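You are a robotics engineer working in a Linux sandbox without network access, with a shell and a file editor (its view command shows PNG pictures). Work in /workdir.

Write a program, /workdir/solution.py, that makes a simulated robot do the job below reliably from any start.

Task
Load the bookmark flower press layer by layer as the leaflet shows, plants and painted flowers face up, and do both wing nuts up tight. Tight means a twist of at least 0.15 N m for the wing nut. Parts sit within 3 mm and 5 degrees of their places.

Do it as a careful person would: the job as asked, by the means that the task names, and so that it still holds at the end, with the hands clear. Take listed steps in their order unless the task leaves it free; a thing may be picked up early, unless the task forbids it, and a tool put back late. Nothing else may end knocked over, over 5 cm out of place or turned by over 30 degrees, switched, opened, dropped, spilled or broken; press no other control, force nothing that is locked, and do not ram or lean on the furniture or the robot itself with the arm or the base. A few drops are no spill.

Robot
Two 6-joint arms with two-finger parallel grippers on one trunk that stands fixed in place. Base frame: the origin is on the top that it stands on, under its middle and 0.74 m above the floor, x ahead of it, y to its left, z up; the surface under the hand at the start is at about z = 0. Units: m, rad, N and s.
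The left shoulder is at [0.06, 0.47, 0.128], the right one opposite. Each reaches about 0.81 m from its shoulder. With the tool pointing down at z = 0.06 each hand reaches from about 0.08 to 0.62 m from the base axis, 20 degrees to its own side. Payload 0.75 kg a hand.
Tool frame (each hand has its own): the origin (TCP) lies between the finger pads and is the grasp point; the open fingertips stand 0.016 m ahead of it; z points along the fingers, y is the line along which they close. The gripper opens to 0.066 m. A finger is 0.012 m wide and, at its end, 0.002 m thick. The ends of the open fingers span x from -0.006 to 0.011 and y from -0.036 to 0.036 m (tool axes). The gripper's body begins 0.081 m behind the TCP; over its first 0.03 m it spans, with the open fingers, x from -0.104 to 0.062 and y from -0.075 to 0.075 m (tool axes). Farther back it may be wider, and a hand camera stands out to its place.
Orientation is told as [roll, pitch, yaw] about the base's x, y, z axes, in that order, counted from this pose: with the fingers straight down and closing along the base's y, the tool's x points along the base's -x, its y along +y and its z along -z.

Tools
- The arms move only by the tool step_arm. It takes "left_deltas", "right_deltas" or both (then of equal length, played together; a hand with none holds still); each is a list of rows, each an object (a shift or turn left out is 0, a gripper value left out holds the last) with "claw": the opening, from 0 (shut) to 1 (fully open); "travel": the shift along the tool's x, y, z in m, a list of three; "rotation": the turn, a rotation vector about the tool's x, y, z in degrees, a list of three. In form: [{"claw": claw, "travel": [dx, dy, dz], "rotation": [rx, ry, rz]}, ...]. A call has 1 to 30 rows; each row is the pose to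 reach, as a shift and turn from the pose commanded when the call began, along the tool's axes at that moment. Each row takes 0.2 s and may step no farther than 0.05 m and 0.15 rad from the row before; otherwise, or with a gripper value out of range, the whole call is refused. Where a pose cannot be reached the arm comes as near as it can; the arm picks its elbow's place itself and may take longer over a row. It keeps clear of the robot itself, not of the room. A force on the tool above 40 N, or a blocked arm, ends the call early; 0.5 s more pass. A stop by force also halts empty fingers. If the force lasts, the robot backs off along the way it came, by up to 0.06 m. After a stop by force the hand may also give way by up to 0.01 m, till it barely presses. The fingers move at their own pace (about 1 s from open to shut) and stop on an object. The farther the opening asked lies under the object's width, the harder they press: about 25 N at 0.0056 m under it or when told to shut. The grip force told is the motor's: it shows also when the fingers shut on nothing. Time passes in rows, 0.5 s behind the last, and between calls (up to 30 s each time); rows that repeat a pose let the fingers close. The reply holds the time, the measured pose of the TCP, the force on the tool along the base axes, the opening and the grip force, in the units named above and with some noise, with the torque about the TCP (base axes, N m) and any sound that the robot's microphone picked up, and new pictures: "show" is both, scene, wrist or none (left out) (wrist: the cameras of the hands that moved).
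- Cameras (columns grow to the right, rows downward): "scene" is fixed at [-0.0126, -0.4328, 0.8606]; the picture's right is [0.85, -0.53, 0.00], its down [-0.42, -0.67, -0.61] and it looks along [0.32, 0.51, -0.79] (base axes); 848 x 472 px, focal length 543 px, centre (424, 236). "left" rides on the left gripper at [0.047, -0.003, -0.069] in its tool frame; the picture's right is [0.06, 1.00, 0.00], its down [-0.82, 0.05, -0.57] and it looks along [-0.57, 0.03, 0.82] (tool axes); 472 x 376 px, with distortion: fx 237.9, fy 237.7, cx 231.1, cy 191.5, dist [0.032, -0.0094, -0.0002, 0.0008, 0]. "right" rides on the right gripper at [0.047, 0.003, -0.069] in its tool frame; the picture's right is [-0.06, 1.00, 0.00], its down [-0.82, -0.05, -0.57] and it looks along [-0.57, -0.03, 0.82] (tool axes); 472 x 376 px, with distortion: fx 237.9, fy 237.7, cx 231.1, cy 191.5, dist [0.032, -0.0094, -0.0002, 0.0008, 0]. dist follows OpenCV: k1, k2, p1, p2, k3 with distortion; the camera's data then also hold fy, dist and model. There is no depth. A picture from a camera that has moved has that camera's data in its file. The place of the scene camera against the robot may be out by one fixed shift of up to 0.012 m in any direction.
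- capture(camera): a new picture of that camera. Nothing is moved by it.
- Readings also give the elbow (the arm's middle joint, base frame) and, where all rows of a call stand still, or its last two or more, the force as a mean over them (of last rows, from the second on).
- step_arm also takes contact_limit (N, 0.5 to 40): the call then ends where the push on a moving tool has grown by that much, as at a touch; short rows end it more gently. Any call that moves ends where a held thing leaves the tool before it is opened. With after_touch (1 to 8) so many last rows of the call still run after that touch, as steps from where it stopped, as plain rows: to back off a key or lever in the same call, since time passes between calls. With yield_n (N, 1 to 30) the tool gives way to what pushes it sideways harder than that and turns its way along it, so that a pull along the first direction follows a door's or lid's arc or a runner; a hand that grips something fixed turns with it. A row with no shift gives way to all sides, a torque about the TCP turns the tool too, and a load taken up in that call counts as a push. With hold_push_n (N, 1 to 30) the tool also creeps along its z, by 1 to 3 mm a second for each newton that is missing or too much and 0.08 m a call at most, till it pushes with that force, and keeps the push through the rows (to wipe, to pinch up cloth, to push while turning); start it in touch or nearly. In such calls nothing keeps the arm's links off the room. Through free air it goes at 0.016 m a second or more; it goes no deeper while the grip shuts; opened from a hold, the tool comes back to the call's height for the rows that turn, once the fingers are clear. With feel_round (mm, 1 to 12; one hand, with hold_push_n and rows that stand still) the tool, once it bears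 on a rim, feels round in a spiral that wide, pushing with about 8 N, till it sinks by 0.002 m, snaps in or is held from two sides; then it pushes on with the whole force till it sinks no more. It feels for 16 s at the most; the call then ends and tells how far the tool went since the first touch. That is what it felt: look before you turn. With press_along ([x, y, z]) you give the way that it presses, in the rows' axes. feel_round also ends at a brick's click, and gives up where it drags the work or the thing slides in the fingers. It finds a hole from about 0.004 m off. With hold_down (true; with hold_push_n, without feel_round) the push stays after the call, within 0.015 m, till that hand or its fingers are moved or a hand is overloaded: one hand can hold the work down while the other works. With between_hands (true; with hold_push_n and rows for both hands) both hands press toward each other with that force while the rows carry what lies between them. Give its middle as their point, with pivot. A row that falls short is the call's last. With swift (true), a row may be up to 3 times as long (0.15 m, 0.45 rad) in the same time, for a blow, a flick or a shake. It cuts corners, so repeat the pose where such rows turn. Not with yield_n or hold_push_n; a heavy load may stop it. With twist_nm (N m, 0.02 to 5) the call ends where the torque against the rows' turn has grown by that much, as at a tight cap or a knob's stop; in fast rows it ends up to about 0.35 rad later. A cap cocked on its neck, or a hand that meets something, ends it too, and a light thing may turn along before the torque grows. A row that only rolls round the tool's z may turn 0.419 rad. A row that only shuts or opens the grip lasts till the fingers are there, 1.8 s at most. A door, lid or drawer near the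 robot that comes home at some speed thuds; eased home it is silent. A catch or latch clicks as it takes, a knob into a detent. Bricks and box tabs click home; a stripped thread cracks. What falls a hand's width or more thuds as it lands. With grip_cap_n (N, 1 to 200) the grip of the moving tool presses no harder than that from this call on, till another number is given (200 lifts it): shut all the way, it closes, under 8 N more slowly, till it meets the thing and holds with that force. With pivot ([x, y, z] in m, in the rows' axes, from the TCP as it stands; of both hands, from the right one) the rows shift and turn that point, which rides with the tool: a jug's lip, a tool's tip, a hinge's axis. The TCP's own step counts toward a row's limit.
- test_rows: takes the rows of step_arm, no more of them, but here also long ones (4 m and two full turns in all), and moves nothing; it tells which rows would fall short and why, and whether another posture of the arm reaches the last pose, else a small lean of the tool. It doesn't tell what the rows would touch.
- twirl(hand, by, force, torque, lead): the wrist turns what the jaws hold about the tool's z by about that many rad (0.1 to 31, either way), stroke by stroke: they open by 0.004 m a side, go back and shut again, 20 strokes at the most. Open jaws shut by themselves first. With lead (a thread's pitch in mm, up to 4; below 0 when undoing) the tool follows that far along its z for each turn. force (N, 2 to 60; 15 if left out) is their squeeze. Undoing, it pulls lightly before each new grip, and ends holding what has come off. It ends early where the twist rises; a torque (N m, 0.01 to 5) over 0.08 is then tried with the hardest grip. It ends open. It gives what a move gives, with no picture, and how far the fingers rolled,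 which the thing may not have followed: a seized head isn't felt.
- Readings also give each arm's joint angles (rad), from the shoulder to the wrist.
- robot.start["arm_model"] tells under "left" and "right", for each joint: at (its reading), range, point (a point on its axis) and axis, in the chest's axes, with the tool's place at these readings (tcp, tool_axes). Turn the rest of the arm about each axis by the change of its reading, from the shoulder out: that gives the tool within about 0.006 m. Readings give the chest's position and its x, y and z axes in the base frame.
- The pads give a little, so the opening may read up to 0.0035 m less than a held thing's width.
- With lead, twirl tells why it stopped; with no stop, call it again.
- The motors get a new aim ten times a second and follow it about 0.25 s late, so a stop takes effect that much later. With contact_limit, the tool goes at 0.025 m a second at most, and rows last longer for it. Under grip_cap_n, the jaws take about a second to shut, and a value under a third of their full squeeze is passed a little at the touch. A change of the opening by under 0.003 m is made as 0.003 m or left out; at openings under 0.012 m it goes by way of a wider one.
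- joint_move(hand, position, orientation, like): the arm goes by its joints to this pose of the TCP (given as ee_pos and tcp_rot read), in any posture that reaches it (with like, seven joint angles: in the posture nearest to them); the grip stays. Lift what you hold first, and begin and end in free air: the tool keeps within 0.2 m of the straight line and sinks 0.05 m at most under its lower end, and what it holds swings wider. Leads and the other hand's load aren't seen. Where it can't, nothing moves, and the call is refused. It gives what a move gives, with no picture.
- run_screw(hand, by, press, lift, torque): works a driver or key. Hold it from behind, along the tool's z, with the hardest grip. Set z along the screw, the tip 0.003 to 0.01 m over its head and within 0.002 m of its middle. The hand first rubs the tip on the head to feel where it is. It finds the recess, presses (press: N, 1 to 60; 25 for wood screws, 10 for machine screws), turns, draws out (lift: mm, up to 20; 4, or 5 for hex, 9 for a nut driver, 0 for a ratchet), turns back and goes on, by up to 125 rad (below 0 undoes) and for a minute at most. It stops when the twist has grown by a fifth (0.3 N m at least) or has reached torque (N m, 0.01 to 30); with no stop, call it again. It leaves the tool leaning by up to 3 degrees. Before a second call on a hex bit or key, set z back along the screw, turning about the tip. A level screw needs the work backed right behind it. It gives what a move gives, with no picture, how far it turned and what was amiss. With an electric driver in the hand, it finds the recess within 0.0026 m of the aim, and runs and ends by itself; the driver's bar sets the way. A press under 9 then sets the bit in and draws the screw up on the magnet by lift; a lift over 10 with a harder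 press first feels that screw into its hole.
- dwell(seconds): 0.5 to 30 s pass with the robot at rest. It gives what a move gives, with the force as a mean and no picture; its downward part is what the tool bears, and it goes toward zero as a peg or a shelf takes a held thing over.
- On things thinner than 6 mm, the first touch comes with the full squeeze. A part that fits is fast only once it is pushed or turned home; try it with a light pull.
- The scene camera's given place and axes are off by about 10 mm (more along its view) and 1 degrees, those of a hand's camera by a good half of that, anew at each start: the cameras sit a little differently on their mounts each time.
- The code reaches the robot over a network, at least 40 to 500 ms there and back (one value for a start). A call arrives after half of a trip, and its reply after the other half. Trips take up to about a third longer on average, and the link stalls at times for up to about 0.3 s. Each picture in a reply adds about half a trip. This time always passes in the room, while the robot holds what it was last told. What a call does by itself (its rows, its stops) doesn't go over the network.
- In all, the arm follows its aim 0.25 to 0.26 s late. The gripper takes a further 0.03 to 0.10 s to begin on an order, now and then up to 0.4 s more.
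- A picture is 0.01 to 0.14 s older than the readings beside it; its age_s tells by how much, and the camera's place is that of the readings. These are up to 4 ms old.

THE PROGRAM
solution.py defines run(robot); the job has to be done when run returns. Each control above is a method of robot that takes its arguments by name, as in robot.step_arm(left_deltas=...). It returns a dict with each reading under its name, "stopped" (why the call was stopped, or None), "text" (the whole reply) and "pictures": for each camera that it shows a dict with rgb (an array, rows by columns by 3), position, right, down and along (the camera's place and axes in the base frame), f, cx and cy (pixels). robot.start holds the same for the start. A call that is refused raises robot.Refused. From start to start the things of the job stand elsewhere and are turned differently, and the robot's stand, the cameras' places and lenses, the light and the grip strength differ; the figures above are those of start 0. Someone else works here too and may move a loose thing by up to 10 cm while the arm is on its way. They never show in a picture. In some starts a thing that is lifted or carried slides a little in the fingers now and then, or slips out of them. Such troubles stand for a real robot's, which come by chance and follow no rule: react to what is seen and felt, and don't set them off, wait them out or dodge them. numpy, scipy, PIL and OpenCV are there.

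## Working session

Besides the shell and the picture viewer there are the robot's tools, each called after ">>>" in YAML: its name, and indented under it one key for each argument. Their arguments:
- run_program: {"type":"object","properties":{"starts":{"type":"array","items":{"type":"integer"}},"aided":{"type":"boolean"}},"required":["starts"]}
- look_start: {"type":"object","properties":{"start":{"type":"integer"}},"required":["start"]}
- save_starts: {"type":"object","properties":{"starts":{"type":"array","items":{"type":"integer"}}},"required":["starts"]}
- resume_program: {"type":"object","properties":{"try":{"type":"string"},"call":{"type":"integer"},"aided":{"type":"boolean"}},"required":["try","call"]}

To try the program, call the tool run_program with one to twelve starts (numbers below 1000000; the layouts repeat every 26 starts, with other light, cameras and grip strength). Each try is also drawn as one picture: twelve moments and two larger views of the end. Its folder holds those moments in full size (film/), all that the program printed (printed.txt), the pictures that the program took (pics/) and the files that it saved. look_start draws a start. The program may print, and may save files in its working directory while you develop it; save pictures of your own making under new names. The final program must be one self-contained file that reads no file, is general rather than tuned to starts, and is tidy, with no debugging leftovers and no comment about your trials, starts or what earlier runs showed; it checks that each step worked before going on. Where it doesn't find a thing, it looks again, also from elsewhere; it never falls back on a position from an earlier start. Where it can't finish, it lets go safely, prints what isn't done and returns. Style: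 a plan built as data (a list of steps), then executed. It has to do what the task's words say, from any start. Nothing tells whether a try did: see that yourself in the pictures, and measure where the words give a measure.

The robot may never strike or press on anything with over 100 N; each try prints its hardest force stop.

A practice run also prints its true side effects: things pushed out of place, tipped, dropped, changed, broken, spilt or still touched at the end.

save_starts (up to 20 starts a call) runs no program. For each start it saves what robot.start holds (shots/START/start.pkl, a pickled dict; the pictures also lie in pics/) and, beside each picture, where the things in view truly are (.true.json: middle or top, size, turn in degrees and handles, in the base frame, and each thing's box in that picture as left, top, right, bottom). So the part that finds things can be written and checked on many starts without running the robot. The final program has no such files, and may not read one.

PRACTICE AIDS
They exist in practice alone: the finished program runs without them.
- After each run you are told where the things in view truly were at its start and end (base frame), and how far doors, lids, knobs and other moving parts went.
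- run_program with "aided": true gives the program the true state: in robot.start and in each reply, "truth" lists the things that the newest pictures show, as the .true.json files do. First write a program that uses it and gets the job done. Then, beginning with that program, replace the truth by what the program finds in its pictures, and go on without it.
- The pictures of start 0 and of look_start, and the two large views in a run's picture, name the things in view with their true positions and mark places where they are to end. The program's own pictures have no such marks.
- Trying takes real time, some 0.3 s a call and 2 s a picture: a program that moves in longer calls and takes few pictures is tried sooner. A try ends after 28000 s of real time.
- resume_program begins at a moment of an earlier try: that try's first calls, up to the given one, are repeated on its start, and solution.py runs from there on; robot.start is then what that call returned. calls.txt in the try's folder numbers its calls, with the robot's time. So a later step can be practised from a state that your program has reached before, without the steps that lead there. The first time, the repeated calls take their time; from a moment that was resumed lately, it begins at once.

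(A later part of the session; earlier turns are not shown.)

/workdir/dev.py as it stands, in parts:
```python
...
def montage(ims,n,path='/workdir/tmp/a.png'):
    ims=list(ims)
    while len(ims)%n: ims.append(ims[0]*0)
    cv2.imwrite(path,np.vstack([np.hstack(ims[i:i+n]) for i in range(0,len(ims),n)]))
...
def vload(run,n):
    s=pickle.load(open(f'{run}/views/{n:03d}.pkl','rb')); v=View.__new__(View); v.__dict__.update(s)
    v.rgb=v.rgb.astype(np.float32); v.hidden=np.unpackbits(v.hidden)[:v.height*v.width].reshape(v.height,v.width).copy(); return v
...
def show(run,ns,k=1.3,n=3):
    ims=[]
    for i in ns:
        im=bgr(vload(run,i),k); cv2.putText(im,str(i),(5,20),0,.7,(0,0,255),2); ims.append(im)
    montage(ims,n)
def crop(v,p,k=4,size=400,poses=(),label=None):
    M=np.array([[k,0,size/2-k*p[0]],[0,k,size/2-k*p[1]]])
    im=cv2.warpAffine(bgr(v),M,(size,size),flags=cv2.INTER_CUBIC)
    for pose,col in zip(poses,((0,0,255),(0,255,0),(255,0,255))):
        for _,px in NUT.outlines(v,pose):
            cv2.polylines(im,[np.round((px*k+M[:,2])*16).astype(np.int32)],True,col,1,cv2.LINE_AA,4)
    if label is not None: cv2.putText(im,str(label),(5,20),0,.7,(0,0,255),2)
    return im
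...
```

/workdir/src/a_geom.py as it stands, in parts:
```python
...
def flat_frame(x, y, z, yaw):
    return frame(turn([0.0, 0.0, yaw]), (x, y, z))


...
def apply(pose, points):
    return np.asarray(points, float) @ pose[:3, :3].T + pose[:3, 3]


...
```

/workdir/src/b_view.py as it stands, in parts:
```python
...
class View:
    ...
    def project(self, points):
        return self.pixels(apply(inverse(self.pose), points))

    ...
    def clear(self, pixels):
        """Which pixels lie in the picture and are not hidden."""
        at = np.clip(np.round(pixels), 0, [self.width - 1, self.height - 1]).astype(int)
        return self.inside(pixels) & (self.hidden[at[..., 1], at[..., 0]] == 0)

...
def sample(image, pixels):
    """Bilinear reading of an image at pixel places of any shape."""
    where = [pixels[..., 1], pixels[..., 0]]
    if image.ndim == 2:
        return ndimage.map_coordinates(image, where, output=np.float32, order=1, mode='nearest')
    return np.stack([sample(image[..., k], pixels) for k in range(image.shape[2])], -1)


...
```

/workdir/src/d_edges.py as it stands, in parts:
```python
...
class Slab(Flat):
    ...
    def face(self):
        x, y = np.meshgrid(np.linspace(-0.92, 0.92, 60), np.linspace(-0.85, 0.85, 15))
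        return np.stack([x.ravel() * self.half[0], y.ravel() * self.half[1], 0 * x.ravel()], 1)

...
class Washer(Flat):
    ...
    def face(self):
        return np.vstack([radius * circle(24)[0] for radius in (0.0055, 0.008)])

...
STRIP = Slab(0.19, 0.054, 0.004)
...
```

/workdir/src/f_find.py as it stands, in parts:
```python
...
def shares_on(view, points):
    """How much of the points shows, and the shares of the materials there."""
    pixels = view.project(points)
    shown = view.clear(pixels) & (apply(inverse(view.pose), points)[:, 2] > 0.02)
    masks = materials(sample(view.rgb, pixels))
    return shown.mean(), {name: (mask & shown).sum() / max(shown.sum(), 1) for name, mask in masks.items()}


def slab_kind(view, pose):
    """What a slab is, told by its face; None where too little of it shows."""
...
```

```bash
cd /workdir; awk '/STEP \(.lay., .washer., 1/{f=1} f' runs/019_start0/trace.txt | grep -v "TRUTH" | cut -c1-200 | head -60; grep -h "entry" runs/019_*/trace.txt | cut -c1-120
```

```text
c224 t360 === STEP ('lay', 'washer', 1)
c226 t367 v75 look left n 1921 surprise [ 0.3 -0.1  0.3  0.5  2.5  0.6] odd 1 tool [-113.9  -28.4  107.4]
c226 t367 noted [('washer', [-115.0, -25.0, 19.0])]
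c227 t368 v76 look left n 1309 surprise [ 0.  -0.2 -0.   1.7  1.3 -0.5] odd 2 tool [-112.4  -26.2   54.1]
c227 t368 grasp washer left [-115.2  -25.1   19. ] 0.0013176107950051462 held [ 3.  0. 11.] cost 0.00
c228 t370 settle 1 worst 0.85
c234 t377 settle 5 worst 0.97
c235 t379 gripped 0.0192 off [ 0.4 -0.1  0.7 -0.6  0.2  5. ]
c236 t381 v77 look left n 1221 surprise [ 0.003  0.028  0.039  0.249 -0.084  0.497] odd 0 tool [-113.3  -25.8   53.8]
c236 t381 held [ 0.1 -0.2 -0.4 -0.7  5.5  0. ] 0.98
c237 t384 v78 look left n 1953 surprise [ 0.1 -0.3 -0.2  0.2 -1.6 -0.3] odd 1 tool [-11.2  80.5 122. ]
c237 t384 held [-0.5  0.1  0.7 -1.8  6.4  0. ] 0.80
c237 t384 press [-14.8   0.5] 1.00 [-14.7   0.2] 90.37 0.81 [0.8 0.2 9.3]
c239 t387 v79 look left n 1885 surprise [-0.161  0.242  0.086  0.388  0.685 -0.494] odd 3 tool [-13.6  81.6  90.5]
c239 t387 held [ 0.4 -0.  -0.7 -1.   9.5  0. ] 0.98
c247 t396 settle 8 worst 0.87
c248 t0 v80 look left n 1835 surprise [-0.   0.2  0.   0.6  1.5 -0.1] odd 3 tool [-12.7  80.2  85.6]
c248 t0 held [ 0.3 -0.  -0.5 -1.6 10.3  0. ] 0.98
c251 t0 v81 look left n 1774 surprise [-0.  -0.   0.1 -1.1 -0.6 -0.1] odd 1 tool [-13.2  81.2  75.6]
c251 t0 held [  1.6  -0.1  -3.5   0.4 -57.    0. ] 0.80
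c251 t0 entry [-1.9  1.6 -1.7] [-1.8  2.   3.3]
c253 t402 v82 look left n 1955 surprise [-0.009 -0.183 -0.015 -0.04  -0.045  0.417] odd 1 tool [-10.4  81.7 119.3]
c253 t402 held [  -1.4    0.     2.8   -1.  -195.7    0. ] 0.78
c253 t402 press [-15.1   0.8] 0.98 [-14.9   0.5] 90.41 0.81 [0.8 0.2 9.3]
c255 t406 v83 look left n 1838 surprise [-0.3 -0.   0.2  1.3 -1.4 -0.4] odd 4 tool [-10.9  79.8  86.6]
c255 t406 held [ -0.2   0.1   0.4  -0.9 -10.8  -0.1] 0.98
c261 t413 settle 6 worst 0.88
c262 t0 v84 look left n 1825 surprise [ 0.3 -0.2  0.6 -0.8 -1.5  3.1] odd 19 tool [-10.   79.1  83.2]
c262 t0 held [ -0.    0.    0.1  -0.2 -14.2  -0. ] 1.00
c266 t0 v85 look left n 1797 surprise [-0.1  0.2  0.   0.7  2.4 -0.5] odd 7 tool [-10.3  78.6  75.9]
c266 t0 held [ -7.9   0.4  12.4  18.6 587.2   0.8] 0.78
c266 t0 entry [  3.7  -3.  -17.2] [-8.6  9.2  5.5]
c268 t422 v86 look left n 2104 surprise [-0.037 -0.13  -0.765  0.065  0.476 -0.337] odd 8 tool [-11.1  77.5 103.9]
c268 t422 in place? [-0.432  0.292 -0.   ] 0.32 True
c268 t422 TROUBLE the washer does not lie in its place
c274 t431 v87 look left n 2317 surprise [ 0.358  0.219  0.012 -0.436  0.89  -0.649] odd 1 tool [-15.6  45.5 137.5]
c274 t431 press [-14.8   0.8] 1.00 [-15.1   0.2] 89.92 0.87 [0.3 0.2 3.5]
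c275 t433 v88 look left n 2836 surprise [-0.111  0.026 -0.114 -0.612 -0.586 -0.661] odd 1 tool [-36.6 128.6 170.2]
c275 t433 noted []
c277 t441 v89 look right n 2855 surprise [ 0.3 -0.1  0.1  0.3  0.3 -1.9] odd 1 tool [ -41.  -131.5  165.2]
c277 t441 noted []
c278 t445 v90 look right n 1775 surprise [-1.   0.2 -0.5 -0.8 -1.4  1.7] odd 3 tool [-128.7 -268.5  222.5]
c278 t445 noted []
c280 t449 v91 look left n 1518 surprise [-0.642 -0.132 -0.127 -0.154 -0.807 -0.305] odd 1 tool [-130.7  270.3  220.5]
c280 t449 noted []
c281 t453 v92 look left n 1826 surprise [ 0.4 -0.2  0.2  1.   1.2  0.5] odd 1 tool [-190.7  121.   199.9]
c281 t453 noted []
c283 t462 v93 look right n 1640 surprise [ 0.488 -0.134  0.285  0.879 -0.179 -0.811] odd 1 tool [-191.3 -120.1  196.2]
c283 t462 noted []
c284 t466 v94 look right n 1659 surprise [ 0.   0.1  0.   1.1  1.4 -0.6] odd 1 tool [-168.4 -100.6  197.4]
c284 t466 noted []
c286 t471 v95 look left n 1509 surprise [ 0.2 -0.7  0.1  1.3  1.4 -0.2] odd 2 tool [-170.1   99.3  199.5]
c286 t471 noted []
c287 t476 v96 look left n 2227 surprise [-0.3  0.3  0.3  1.4 -2.5 -0.4] odd 2 tool [ -8.8 331.5 199.6]
c287 t476 noted []
c289 t484 v97 look right n 2535 surprise [ 0.285 -0.049 -0.048 -0.383 -0.031  0.072] odd 0 tool [ -10.3 -329.2  196.4]
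c289 t484 noted []
c291 t492 v98 look left n 2287 surprise [ 0.1 -0.2 -0.1  0.6  1.4  0.8] odd 2 tool [ 49.5 117.  195.8]
c291 t492 noted []
c292 t495 v99 look left n 1410 surprise [ 0.1  0.4 -0.  -1.   1.  -0.3] odd 1 tool [-172.3  298.6  198.8]
c37 t0 entry [ 1.  -1.  -6.7  3.1 -0.9 -0.8] [-6.2  8.5 -0.6]
c48 t0 entry [-0.3  1.  -2.4 -0.5  1.  -6.2] [-2.6  3.3  2.3]
c75 t0 entry [-0.6 -1.5 -3.4 -1.2 -1.6 -7.2] [ -9.8 -15.1  -1.3]
c94 t0 entry [ 0.5  0.8 -3.8  0.5  0.8 -4.1] [ -9.9 -13.7  -1.6]
c125 t0 entry [-0.2  0.1 -3.3 -1.2  0.1 -5.5] [-2.  -4.   2.1]
c148 t0 entry [ 0.6 -0.2 -5.2 -0.3 -0.2 -5.7] [-6.   8.1  0.2]
c175 t0 entry [-0.2 -0.1 -6.3 -0.9 -0.1 -9.2] [-5.2  9.1  0.3]
c197 t0 entry [-0.5  0.4 -2.3 -0.8  0.4 -5.3] [-3.6  6.   0. ]
c222 t0 entry [ 3.2  3.7 -6.1] [-5.5 -7.5  6.1]
c251 t0 entry [-1.9  1.6 -1.7] [-1.8  2.   3.3]
c266 t0 entry [  3.7  -3.  -17.2] [-8.6  9.2  5.5]
c21 t0 entry [ 0.6 -0.5 -4.5  1.4 -0.5 -6.8] [-7.8  8.  -0.5]
c48 t0 entry [ 0.1  0.9 -1.1  0.2  0.9 -0.7] [2.  2.8 8.4]
c66 t0 entry [-0.5 -1.5 -4.6 -0.4 -1.5 -5.1] [ -9.2 -15.1  -1.6]
c89 t0 entry [ 0.7 -0.4 -4.6  0.3 -0.4 -6.5] [-4.6  5.5  1.1]
c119 t0 entry [-0.7 -0.9 -6.  -1.1 -0.9 -7.7] [3.2 3.4 2.4]
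c152 t0 entry [-0.2  0.3 -2.5 -0.4  0.3 -4.9] [-4.6  5.6  1.5]
c179 t0 entry [ -0.7  -0.2  -7.7  -0.8  -0.3 -12.4] [ -9.8 -13.8  -2.3]
c199 t0 entry [ 0.5  0.5 -2.7  0.7  0.5 -5.7] [-0.3  0.3  2.3]
c221 t0 entry [  2.9  -2.3 -10. ] [-7.  12.2  0.9]
c238 t0 entry [ 2.  -1.7 -7.9] [-6.9  7.1  2.9]
c23 t0 entry [ 0.2 -0.8 -4.5 -0.4 -0.8 -7.1] [-1.2  1.1  3. ]
c99 t0 entry [-0.9 -1.1 -6.3 -1.4 -1.1 -9.7] [-6.3 -9.  -0.1]
c26 t0 entry [ 0.2  0.5 -5.   0.1  0.5 -7.9] [ 3.5 -5.5  4.9]
c51 t0 entry [-0.7 -0.1 -3.3 -1.  -0.2 -6.5] [-5.7 -7.9 -0.1]
c94 t0 entry [-1.3  0.3 -3.7 -1.3  0.4 -5.7] [-5.3  8.7  0.2]
c124 t0 entry [ 0.1 -1.4 -6.5  0.3 -1.4 -7.8] [-7.4 -9.6  0.2]
c153 t0 entry [ 0.4  0.1 -4.   1.   0.1 -5.7] [-2.3  2.9  2.8]
c177 t0 entry [ -0.5   0.1  -6.7   0.5   0.1 -10.9] [ -7.7 -11.   -0.9]
c204 t0 entry [-0.5 -0.6 -4.1 -0.5 -0.7 -7.8] [-3.8 -5.   0.3]
c227 t0 entry [-1.  -1.2 -1.8] [-2.5 -4.   3.4]
c246 t0 entry [ 0.1 -0.2 -3.8] [-2.9 -2.9  2.4]
c268 t0 entry [ 0.4 -0.1 -7. ] [-10.7  12.4  -0.8]
```

```bash
cd /workdir; python -c "
from dev import *
run='/workdir/runs/019_start0'
montage([crop(v,v.project(apply(v.tool,[0,0,.012])),4,400,label=i) for i in (79,80,81,82,83,84,85,86) for v in [vload(run,i)]],4)
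"; grep -E "^c(21[0-9]|22[0-3]) " runs/019_start0/trace.txt | cut -c1-170;  grep -E "^c(2[4-6][0-9]) " runs/019_start0/joints.txt | cut -c1-230
```

```text
c210 t338 settle 2 worst 0.72
c211 t340 gripped 0.0192 off [ 0.3 -0.8 -2.9 -2.9 -1.5 -6. ]
c212 t342 v69 look right n 1018 surprise [ 0.025 -0.087 -0.227 -0.467 -0.275  0.119] odd 1 tool [-115.9   23.1   43.8]
c212 t342 held [-0.1 -0.8  0.5 -0.7 -1.4  0.1] 1.00
c213 t345 v70 look right n 1470 surprise [-0.   0.2 -0.1 -1.   0.   0.6] odd 0 tool [-14.6 -84.4 118.8]
c213 t345 held [-0.  -0.   0.   1.9 -1.4 -0.2] 0.96
c213 t345 press [-14.6   0.2] 0.89 [-15.2   0. ] 89.82 0.72 [0.8 0.2 9.3]
c215 t349 v71 look right n 1339 surprise [-0.1 -0.   0.4 -0.9 -0.1 -0.2] odd 4 tool [-15.8 -82.7  87.6]
c215 t349 held [ 0.5 -0.  -0.8 -2.5 18.   0.2] 1.00
c217 t351 settle 2 worst 0.94
c218 t0 v72 look right n 1341 surprise [-0.1    0.184 -0.114  0.066  0.189 -0.346] odd 1 tool [-14.3 -81.9  83.2]
c218 t0 held [-0.  -0.   0.  -0.4  4.6  0. ] 1.00
c222 t0 v73 look right n 1309 surprise [-0.1 -0.2  0.2  0.2 -0.2 -1.3] odd 3 tool [-13.5 -80.9  75.6]
c222 t0 held [ -2.7   0.3   4.3  17.7 390.   -2.8] 0.88
c222 t0 entry [ 3.2  3.7 -6.1] [-5.5 -7.5  6.1]
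c240 l n2 daim    0.0   12.1  -14.5    0.0    0.0  -10.2 | dq   -0.3   17.0  -11.1    2.0   -1.3   -9.9 | lag   -2.7   -6.6  -10.2   -0.7    1.1    0.7 | sag    0.5  -17.7   -8.6   -2.1   -0.3    3.6 | gap 19.2 F [-7.5  9.6 -1.9]
c241 l n2 daim   -0.8    0.0   11.9    0.0    0.0   10.0 | dq    0.1    2.0   -1.2   -2.9    3.7    7.9 | lag   -3.6   -8.6    2.9    2.2   -2.6    2.8 | sag    0.5  -18.0   -7.6   -2.1   -0.3    3.9 | gap 19.2 F [ 1.1 -1.7  3.5]
c242 l n2 daim    0.0    0.0   -0.5    0.0    0.0   -6.5 | dq   -0.2    0.9   -0.4    0.3    1.5   -0.3 | lag   -3.4   -9.5    2.9    1.9   -4.1   -3.4 | sag    0.5  -18.0   -7.6   -2.1   -0.3    2.4 | gap 19.2 F [ 1.8 -2.2  2.7]
c243 l n2 daim    0.0    0.0    0.8    0.0    0.0    0.0 | dq   -0.5   -0.1    7.0    0.7   -1.0   -0.7 | lag   -2.9   -9.4   -3.4    1.2   -3.1   -2.7 | sag    0.5  -18.0   -7.6   -2.1   -0.3    2.4 | gap 19.2 F [ 3.5 -3.7  2.9]
c244 l n2 daim    0.0  -22.9  -13.8    0.0    0.0    0.0 | dq   -1.4   -0.4   -9.4    1.2    1.5   -2.9 | lag   -1.5  -31.9   -7.8   -0.1   -4.6    0.3 | sag    0.5  -18.0   -7.8   -2.1   -0.3    2.4 | gap 19.2 F [ 0.5 -0.3 -5.5]
c245 l n2 daim    6.3    0.0   10.2    0.0    0.0    0.0 | dq    4.5   -2.0    5.4   -2.2   -4.2   -0.6 | lag    0.3  -29.9   -3.0    2.2   -0.4    0.9 | sag    0.5  -18.0   -6.3   -2.1   -0.3    2.4 | gap 19.2 F [ 10.7 -12.6  -2.
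c246 l n2 daim   -6.0    0.0    2.8    0.0    0.0    0.0 | dq   -0.7   -1.5    1.7    0.0   -0.2   -0.7 | lag   -4.9  -28.4   -1.8    2.2   -0.2    1.6 | sag   -0.5  -18.0   -6.8   -2.1   -0.3    2.4 | gap 19.2 F [ 6.8 -8.4 -1.5]
c247 l n2 daim   -1.5    0.0    0.0    0.0    0.0    7.0 | dq   -0.6    0.2   -1.1   -0.1    1.0    3.4 | lag   -5.8  -28.7   -0.7    2.2   -1.2    5.2 | sag   -0.5  -18.0   -6.8   -2.1   -0.3    2.4 | gap 19.2 F [ 5.6 -8.6 -3.3]
c249 l n5 daim    2.3   41.7   -1.1   -2.3    0.0    0.0 | dq   -1.2   13.4    5.0    0.9   -1.2    5.6 | lag   -2.3   -0.3   -6.8   -1.0    0.1   -0.4 | sag   -0.5  -18.0   -6.8   -2.1   -0.3    2.0 | gap 19.2 F [-5.6  6.4  2.2]
c250 l n5 daim    0.0    1.4    0.0    0.0    0.0    0.0 | dq    0.6    8.2   -4.7   -1.5    1.7    1.1 | lag   -2.9   -7.2   -2.1    0.5   -1.7   -1.5 | sag   -0.5  -15.7   -6.8   -2.1   -0.3    2.0 | gap 19.2 F [-1.8  2.   3.3]
c252 l n4 daim    0.0  -34.6  -31.0   -0.6   38.3    0.0 | dq   -1.2   -9.8  -17.0   -0.8   33.9   -2.0 | lag   -1.7  -32.0  -16.1    0.7    2.7    0.5 | sag   -0.5  -17.1   -6.8   -2.1   -0.3    2.0 | gap 19.2 F [ 1.3 -2.6 -7.5]
c253 l n3 daim   -4.5   -9.6  -89.8    8.6  108.5  -14.2 | dq   -5.0  -17.5  -89.7    4.6  111.5  -12.6 | lag   -1.3  -24.1  -16.2    4.8   -0.3   -1.0 | sag   -0.5  -18.2   -8.5   -2.1   -0.3    2.0 | gap 19.2 F [ 0.  -0.5 -5.5]
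c254 l n3 daim   -6.4  174.1 -236.2   17.0  281.6   -6.7 | dq   -6.4  159.2 -248.7   19.1  287.6   -7.5 | lag   -1.4   -9.2   -3.6    2.6   -6.3   -0.3 | sag    0.4  -15.8   -9.6   -2.1   -1.5    2.4 | gap 19.2 F [-10.3  12.2  -3.
c255 l n7 daim    5.9   18.8   89.3   -0.1 -105.3    0.0 | dq   -0.1    9.5   94.6    3.0 -113.5    1.2 | lag    4.7    0.1   -8.9   -0.5    1.9   -1.5 | sag    0.9  -18.0   -5.6   -1.0   -4.6    2.9 | gap 19.2 F [ 1.1 -0.8  3.8]
c256 l n2 daim    0.0    5.0   -8.8    0.0    0.0   10.8 | dq    2.5    5.3    0.7   -1.9   -0.7    2.4 | lag    2.1   -0.3  -18.4    1.4    2.6    6.8 | sag    0.9  -15.6   -8.9   -1.0   -0.8    2.9 | gap 19.2 F [-4.9  6.9  1.6]
c257 l n2 daim    0.0    0.6   -1.8    0.0    0.0  -16.6 | dq    0.4    2.1   -1.1    0.5    0.8   -3.6 | lag    1.8   -1.8  -19.2    0.9    1.8   -6.2 | sag    0.9  -14.6   -8.9   -1.0   -0.8    2.9 | gap 19.2 F [-4.8  6.6  0.9]
c258 l n2 daim   -5.3    0.0   -3.0    0.0    0.0    0.0 | dq   -0.1    4.4   -9.0   -0.7   -0.5   -5.9 | lag   -3.4   -6.2  -13.1    1.7    2.3   -0.3 | sag    0.9  -14.3   -8.9   -1.0   -0.8    1.4 | gap 19.2 F [-10.9  11.5  -1.
c259 l n2 daim    0.0  -23.6   15.3    0.0    0.0    0.0 | dq    0.1    0.9    7.6    1.0    1.4   -0.1 | lag   -3.6  -30.7   -5.4    0.6    0.8   -0.2 | sag    0.9  -14.3   -8.7   -1.0   -0.8    1.4 | gap 19.2 F [ 10.9 -13.3  -0.
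c260 l n2 daim   -0.1   -1.8  -11.7    0.0    0.0   10.8 | dq   -2.6   -2.1    1.3    0.9   -1.2    5.3 | lag   -1.1  -30.5  -18.5   -0.2    2.0    5.2 | sag    0.9  -14.3   -9.2   -1.0   -0.8    1.4 | gap 19.2 F [ 0.5 -2.  -4.9]
c261 l n2 daim    0.0    0.7   -1.0    0.0    0.0    3.2 | dq   -0.5    1.1   -5.8    0.6    1.7    4.5 | lag   -0.6  -30.9  -13.7   -0.8    0.3    3.9 | sag    1.2  -15.6   -9.2   -1.0   -0.8    1.3 | gap 19.2 F [-0.2 -0.5 -5.8]
c263 l n5 daim    0.0   45.0    0.0    0.0    0.0    0.0 | dq   -0.3   15.5   -5.1    0.6    0.6    1.4 | lag   -0.3   -1.4   -8.6   -1.4   -0.3    2.6 | sag    1.2  -15.6   -9.1   -1.0   -0.8    0.9 | gap 19.2 F [-8.   8.8  3.5]
c264 l n5 daim    0.0    5.8    0.0    0.0    0.0    0.0 | dq    0.1    0.4   -0.3    0.0   -0.1    0.1 | lag   -0.4    4.0   -8.3   -1.4   -0.3    2.5 | sag    1.2  -14.7   -9.1   -1.0   -0.8    0.9 | gap 19.2 F [-3.4  2.6  5.7]
c265 l n5 daim    0.0    2.3    0.0    0.0    0.0    0.0 | dq    1.1    4.7   -3.4   -1.2    3.9    1.0 | lag   -1.5    1.7   -4.9   -0.2   -4.2    1.5 | sag    1.2  -14.7   -9.1   -1.0   -0.8    0.9 | gap 19.2 F [-8.6  9.2  5.5]
c267 l n3 daim    0.0    0.0    0.0    0.0    0.0    0.0 | dq    2.7    2.4   -0.2    0.1   -0.2   -0.4 | lag   -4.2   -0.8   -4.7   -0.4   -4.0    1.9 | sag    1.2  -13.0   -9.1   -1.0   -0.8    0.9 | gap 31.5 F [-0.8 -0.2  6.7]
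c268 l n5 daim    2.4  -48.2  -80.1    0.0  100.8    4.4 | dq    0.3  -10.6  -80.4    0.5  103.2    4.0 | lag   -2.0  -38.3   -4.3   -0.9   -6.4    2.3 | sag    1.2  -13.0   -9.1   -1.0   -0.8    0.9 | gap 32.2 F [ 1.3 -1.8 -6.4]
c269 l n1 daim    0.0   21.4    0.0    0.0    0.0    0.0 | dq   -0.1   -1.6    1.4   -0.2   -1.8   -0.0 | lag   -2.0  -15.4   -5.7   -0.7   -4.5    2.3 | sag    1.2  -17.0   -5.2   -1.0   -4.2   -0.1 | gap 32.2 F [-5.   5.9 -1.4]
```

View /workdir/tmp/a.png

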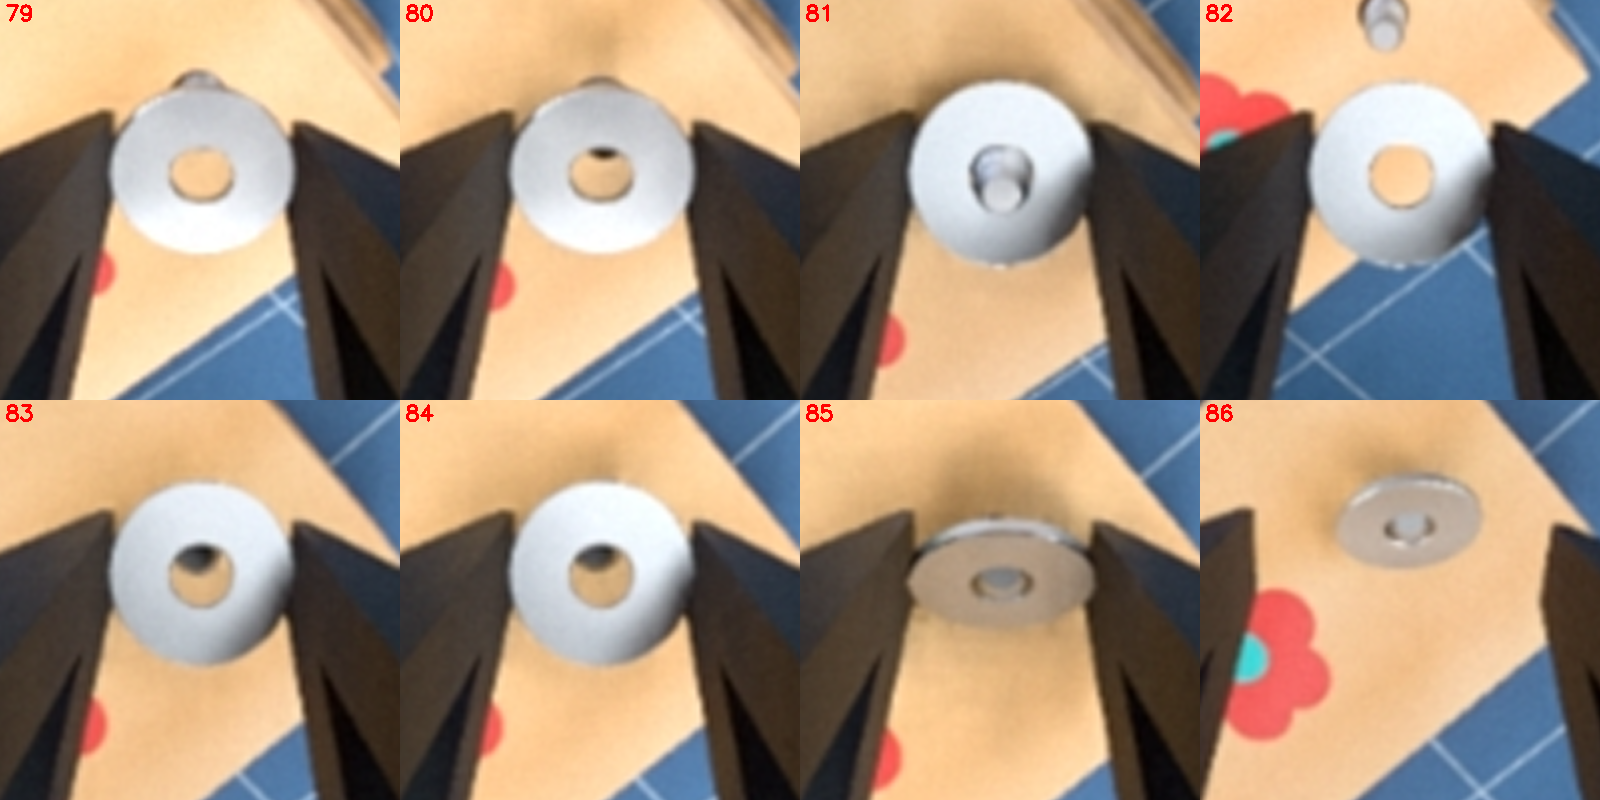

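```bash
cd /workdir; cat > t13.py <<'E'
import re,glob,numpy as np
np.set_printoptions(precision=2,suppress=True,linewidth=200)
rows=[]
for f in glob.glob('runs/019_*/joints.txt'):
    for l in open(f):
        p=l.split('|'); h=p[0].split()
        c=int(h[0][1:])
        if c>270: continue
        g=lambda s:np.array([float(x) for x in re.findall(r'-?\d+\.\d',s)][:6])
        rows.append((int(h[2][1:]),g(p[0].split('daim')[1]),g(p[1]),g(p[2]),g(p[3]),f,c))
# dips: n5, shoulder aim change >8, others small
for name,sel in (('dip',lambda n,d:n==5 and d[1]>8 and np.abs(d[[0,2,3,4,5]]).max()<6),('grip',lambda n,d:n==3 and np.abs(d).max()==0),('settle',lambda n,d:n==2)):
    R=[r for r in rows if sel(r[0],r[1])]
    print(name,len(R))
    for j in range(6):
        S=[r for r in R if abs(r[1][j])<(6 if name=='dip' else .05)]
        if len(S)<5: continue
        lead=np.array([r[3][j]+r[2][j]-r[4][j] for r in S]); dq=np.array([r[2][j] for r in S])
        A=np.c_[lead,np.ones(len(S))]; k=np.linalg.lstsq(A,dq,rcond=None)[0]
        print('  J',j+1,len(S),'lead sd %.1f dq sd %.1f mean %.1f slope %.2f resid %.1f'%(lead.std(),dq.std(),dq.mean(),k[0],(dq-A@k).std()))
    if name=='dip':
        for r in R: print(r[5][9:16],r[6],'lead',r[3]+r[2]-r[4],'dq',r[2])
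E
python t13.py
```

```text
dip 29
  J 1 29 lead sd 1.8 dq sd 0.9 mean -0.1 slope 0.21 resid 0.8
  J 3 29 lead sd 4.4 dq sd 3.6 mean -0.7 slope 0.61 resid 2.4
  J 4 29 lead sd 1.5 dq sd 2.0 mean 0.0 slope 0.58 resid 1.8
  J 5 29 lead sd 2.1 dq sd 3.0 mean -1.2 slope 0.13 resid 3.0
  J 6 29 lead sd 3.3 dq sd 4.5 mean 0.2 slope 0.69 resid 3.9
start19 20 lead [-1.6 24.7 -5.1  0.  -2.7  3.8] dq [ 0.5 17.2 -4.6 -1.  -1.4  6.2]
start19 88 lead [-3.  26.3 -2.8  0.6  1.2 -2.1] dq [-0.3 19.2 -4.3  0.4  0.7 -0.2]
start19 178 lead [-3.  23.  -2.9  2.  -2.6 -4. ] dq [-0.2 20.6 -3.9  0.3  2.4  0.2]
start19 197 lead [-3.  27.8 -2.6 -0.1 -3.  -4.1] dq [-0.5 14.4 -1.2 -1.1 -1.8  0. ]
start19 219 lead [-1.2 25.7 -5.  -2.  -3.   4. ] dq [ -0.4  18.1 -11.2   1.5   2.   -2.6]
start19 236 lead [-2.4 32.2 -5.   1.  -1.1  2.4] dq [ 1.  15.2 -0.5 -3.1 -2.9  9. ]
start5/ 21 lead [ 1.8 25.3 -5.  -0.4 -0.8 -4. ] dq [-0.2 12.  -2.3 -0.5 -3.8 -5.2]
start5/ 98 lead [-2.1 26.3  5.   2.  -3.  -1.5] dq [-0.3 18.1  4.5  2.  -1.4  1.5]
start9/ 24 lead [ 1.6 23.4 -5.  -1.4  1.6  3.3] dq [-0.4  7.1 -2.4  0.1 -1.1 -0.4]
start9/ 50 lead [ 1.7 24.1 -5.  -2.   3.  -4. ] dq [ 1.3 14.6 -2.8 -0.4  4.8 -0.7]
start9/ 92 lead [-0.7 25.  -5.   2.   1.6 -4. ] dq [-0.8 12.8 -2.   6.3  2.2 -1.9]
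start9/ 123 lead [-1.4 28.7  5.  -1.  -2.9 -4.1] dq [ 0.1 19.8  2.5 -2.8 -1.   0.9]
start9/ 151 lead [-2.3 26.  -5.  -1.   3.   1. ] dq [-0.5 10.3 -1.   1.  -5.2 -1.7]
start9/ 176 lead [ 0.  26.2 -3.2  2.1 -3.   0.9] dq [-0.6 24.  -2.8  2.4 -1.5 -1. ]
start9/ 203 lead [-0.4 25.   4.   2.   1.3 -0. ] dq [ 0.6 14.7  1.8 -1.  -2.3  1.2]
start9/ 226 lead [-3.  25.7  5.  -0.2  1.1  3.9] dq [-1.4 10.6  3.3  1.9 -2.1  0.1]
start9/ 244 lead [-3.  31.7  5.  -1.9 -3.   3.9] dq [-0.3 10.6  3.6 -1.2 -4.8  3.7]
start9/ 267 lead [-1.4 29.3 -5.  -0.9  1.4 -4. ] dq [ 0.7 21.3 -3.  -2.   2.5  1.1]
start0/ 35 lead [ 1.2 29.1 -3.3 -1.2  0.5  4. ] dq [ 0.7 11.9 -0.1 -3.7 -5.2 12.9]
start0/ 47 lead [ 1.5 27.9  5.  -2.  -3.   0.9] dq [-0.7 15.2  0.2 -1.2  3.3 -2. ]
start0/ 74 lead [-1.1 23.7  5.   0.1 -0.5 -3.1] dq [-0.6 12.4  2.3  1.4  4.7 -0.9]
start0/ 93 lead [-3.  23.4 -3.9 -2.  -3.  -4. ] dq [-0.7 14.2 -3.2  0.1 -1.5 -0.7]
start0/ 123 lead [ 0.9 25.3  5.  -2.  -3.  -4. ] dq [ 0.   8.1 -0.4  0.7 -1.7 -8.8]
start0/ 147 lead [-0.8 27.  -5.   1.8  2.1 -3.9] dq [-1.7 17.9 -0.9  2.9 -2.6 -6.3]
start0/ 173 lead [ 2.1 25.4 -5.  -2.   0.3 -4. ] dq [ 2.9  7.9  0.3 -3.2 -4.3  0. ]
start0/ 196 lead [ 1.7 28.   5.   1.3 -3.  -4. ] dq [ 0.4 10.6  7.5 -0.5 -5.8  2.9]
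start0/ 219 lead [ 1.6 30.5 -3.2  1.9 -1.1 -2.3] dq [ 0.1 11.9  0.1  0.3 -5.7 -8.4]
start0/ 249 lead [-3.  31.1  5.   2.  -0.8  3.2] dq [-1.2 13.4  5.   0.9 -1.2  5.6]
start0/ 263 lead [-1.8 29.7 -4.6  0.2  1.1  3.1] dq [-0.3 15.5 -5.1  0.6  0.6  1.4]
grip 78
  J 1 78 lead sd 3.6 dq sd 1.9 mean 0.5 slope 0.20 resid 1.7
  J 2 78 lead sd 7.7 dq sd 2.0 mean 0.2 slope 0.16 resid 1.6
  J 3 78 lead sd 4.9 dq sd 3.9 mean 1.5 slope 0.38 resid 3.4
  J 4 78 lead sd 3.1 dq sd 2.3 mean -0.2 slope 0.34 resid 2.1
  J 5 78 lead sd 3.3 dq sd 4.2 mean -1.9 slope 0.46 resid 3.9
  J 6 78 lead sd 4.1 dq sd 3.6 mean 0.2 slope 0.51 resid 2.9
settle 318
  J 1 206 lead sd 2.4 dq sd 1.1 mean -0.1 slope 0.27 resid 0.9
  J 2 152 lead sd 10.8 dq sd 1.7 mean 0.6 slope 0.09 resid 1.4
  J 3 107 lead sd 5.1 dq sd 3.6 mean 1.3 slope 0.44 resid 2.8
  J 4 238 lead sd 2.8 dq sd 1.8 mean -0.2 slope 0.30 resid 1.6
  J 5 267 lead sd 4.0 dq sd 3.8 mean -0.7 slope 0.50 resid 3.3
  J 6 118 lead sd 3.7 dq sd 3.0 mean 0.1 slope 0.56 resid 2.2
```

```bash
cd /workdir; cat > t14.py <<'E'
from dev import *
run='/workdir/runs/019_start5'
P=flat_frame(-.005,-.255,.021,np.pi/2)
ims=[]
for i in range(1,45):
    v=vload(run,i)
    for name,p in (('pansy',P),('fern',flat_frame(-.005,.255,.021,np.pi/2))):
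        shown,sh=shares_on(v,apply(p,STRIP.face()))
        if shown>.5:
            px=v.project(apply(p,STRIP.face())); c=sample(v.rgb,px[v.clear(px)])
            print(i,name,'%.2f'%shown,{k:round(float(x),2) for k,x in sh.items() if x>.02},np.percentile(c,80,axis=0).round(),slab_kind(v,p))
show(run,[2,4,12,17,18,37],1.1,3)
E
python t14.py
```

```text
1 fern 1.00 {'ground': 0.09, 'white': 0.7, 'grey': 0.78, 'green': 0.14} [252. 242. 226.] fern sheet
2 pansy 1.00 {'pink': 0.03, 'white': 0.08, 'grey': 0.68, 'violet': 0.24} [251. 232. 210.] None
3 pansy 0.93 {'pink': 0.09, 'white': 0.62, 'grey': 0.68, 'violet': 0.15} [233. 221. 210.] pansy sheet
4 pansy 1.00 {'pink': 0.08, 'white': 0.65, 'grey': 0.7, 'violet': 0.15} [232. 220. 208.] pansy sheet
6 fern 0.68 {'ground': 0.05, 'white': 0.81, 'grey': 0.87, 'green': 0.1} [250. 239. 223.] fern sheet
9 pansy 0.82 {'wood': 0.09, 'pink': 0.09, 'white': 0.49, 'grey': 0.55, 'violet': 0.18} [232. 220. 207.] pansy sheet
10 pansy 0.75 {'wood': 0.54, 'pink': 0.06, 'white': 0.18, 'grey': 0.22, 'violet': 0.08} [245. 197. 210.] None
11 pansy 0.68 {'wood': 0.53, 'pink': 0.09, 'white': 0.2, 'grey': 0.26, 'violet': 0.09} [235. 207. 204.] None
13 pansy 1.00 {'pink': 0.08, 'white': 0.65, 'grey': 0.7, 'violet': 0.14} [227. 215. 204.] pansy sheet
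14 pansy 1.00 {'pink': 0.02, 'white': 0.06, 'grey': 0.67, 'violet': 0.25} [246. 228. 206.] None
15 fern 0.86 {'grey': 0.68, 'green': 0.25} [229. 214. 191.] None
16 pansy 0.99 {'pink': 0.08, 'white': 0.65, 'grey': 0.7, 'violet': 0.14} [227. 216. 204.] pansy sheet
17 fern 1.00 {'ground': 0.09, 'white': 0.71, 'grey': 0.79, 'green': 0.13} [255. 255. 247.] fern sheet
18 pansy 1.00 {'pink': 0.04, 'white': 0.08, 'grey': 0.68, 'violet': 0.23} [242. 225. 203.] None
19 pansy 0.54 {'white': 0.59, 'grey': 0.64, 'violet': 0.27} [255. 246. 223.] pansy sheet
20 pansy 1.00 {'white': 0.1, 'grey': 0.67, 'violet': 0.25} [255. 238. 215.] None
21 fern 0.87 {'white': 0.15, 'grey': 0.69, 'green': 0.25} [253. 239. 212.] None
22 pansy 0.89 {'pink': 0.09, 'white': 0.61, 'grey': 0.67, 'violet': 0.16} [244. 231. 219.] pansy sheet
23 fern 1.00 {'ground': 0.1, 'white': 0.7, 'grey': 0.79, 'green': 0.14} [239. 229. 214.] fern sheet
24 pansy 1.00 {'pink': 0.04, 'white': 0.09, 'grey': 0.68, 'violet': 0.23} [253. 234. 212.] None
25 pansy 0.55 {'pink': 0.03, 'white': 0.06, 'grey': 0.64, 'violet': 0.27} [254. 236. 213.] None
27 fern 0.68 {'ground': 0.11, 'white': 0.67, 'grey': 0.76, 'green': 0.16} [213. 204. 191.] fern sheet
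29 pansy 1.00 {'pink': 0.04, 'white': 0.08, 'grey': 0.68, 'violet': 0.24} [242. 224. 203.] None
30 fern 1.00 {'ground': 0.1, 'white': 0.7, 'grey': 0.79, 'green': 0.15} [224. 215. 200.] fern sheet
33 pansy 0.99 {'pink': 0.03, 'white': 0.07, 'grey': 0.67, 'violet': 0.26} [240. 222. 200.] None
34 fern 1.00 {'ground': 0.1, 'white': 0.71, 'grey': 0.8, 'green': 0.15} [237. 228. 213.] fern sheet
35 fern 0.66 {'grey': 0.69, 'green': 0.22} [235. 221. 195.] None
36 fern 0.90 {'grey': 0.7, 'green': 0.23} [243. 228. 202.] None
37 pansy 0.90 {'pink': 0.09, 'white': 0.61, 'grey': 0.67, 'violet': 0.16} [224. 213. 201.] pansy sheet
38 fern 1.00 {'ground': 0.09, 'white': 0.7, 'grey': 0.79, 'green': 0.14} [227. 218. 204.] fern sheet
39 pansy 1.00 {'pink': 0.04, 'white': 0.09, 'grey': 0.67, 'violet': 0.23} [235. 218. 197.] None
40 pansy 0.55 {'white': 0.62, 'grey': 0.64, 'violet': 0.29} [255. 255. 240.] pansy sheet
41 pansy 1.00 {'white': 0.51, 'grey': 0.68, 'violet': 0.26} [255. 243. 220.] pansy sheet
42 pansy 1.00 {'white': 0.05, 'grey': 0.68, 'violet': 0.26} [251. 232. 210.] None
43 pansy 1.00 {'pink': 0.02, 'white': 0.05, 'grey': 0.56, 'violet': 0.37, 'brass': 0.02} [248. 226. 206.] None
44 fern 0.75 {'white': 0.04, 'grey': 0.67, 'green': 0.26} [251. 234. 208.] None
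```

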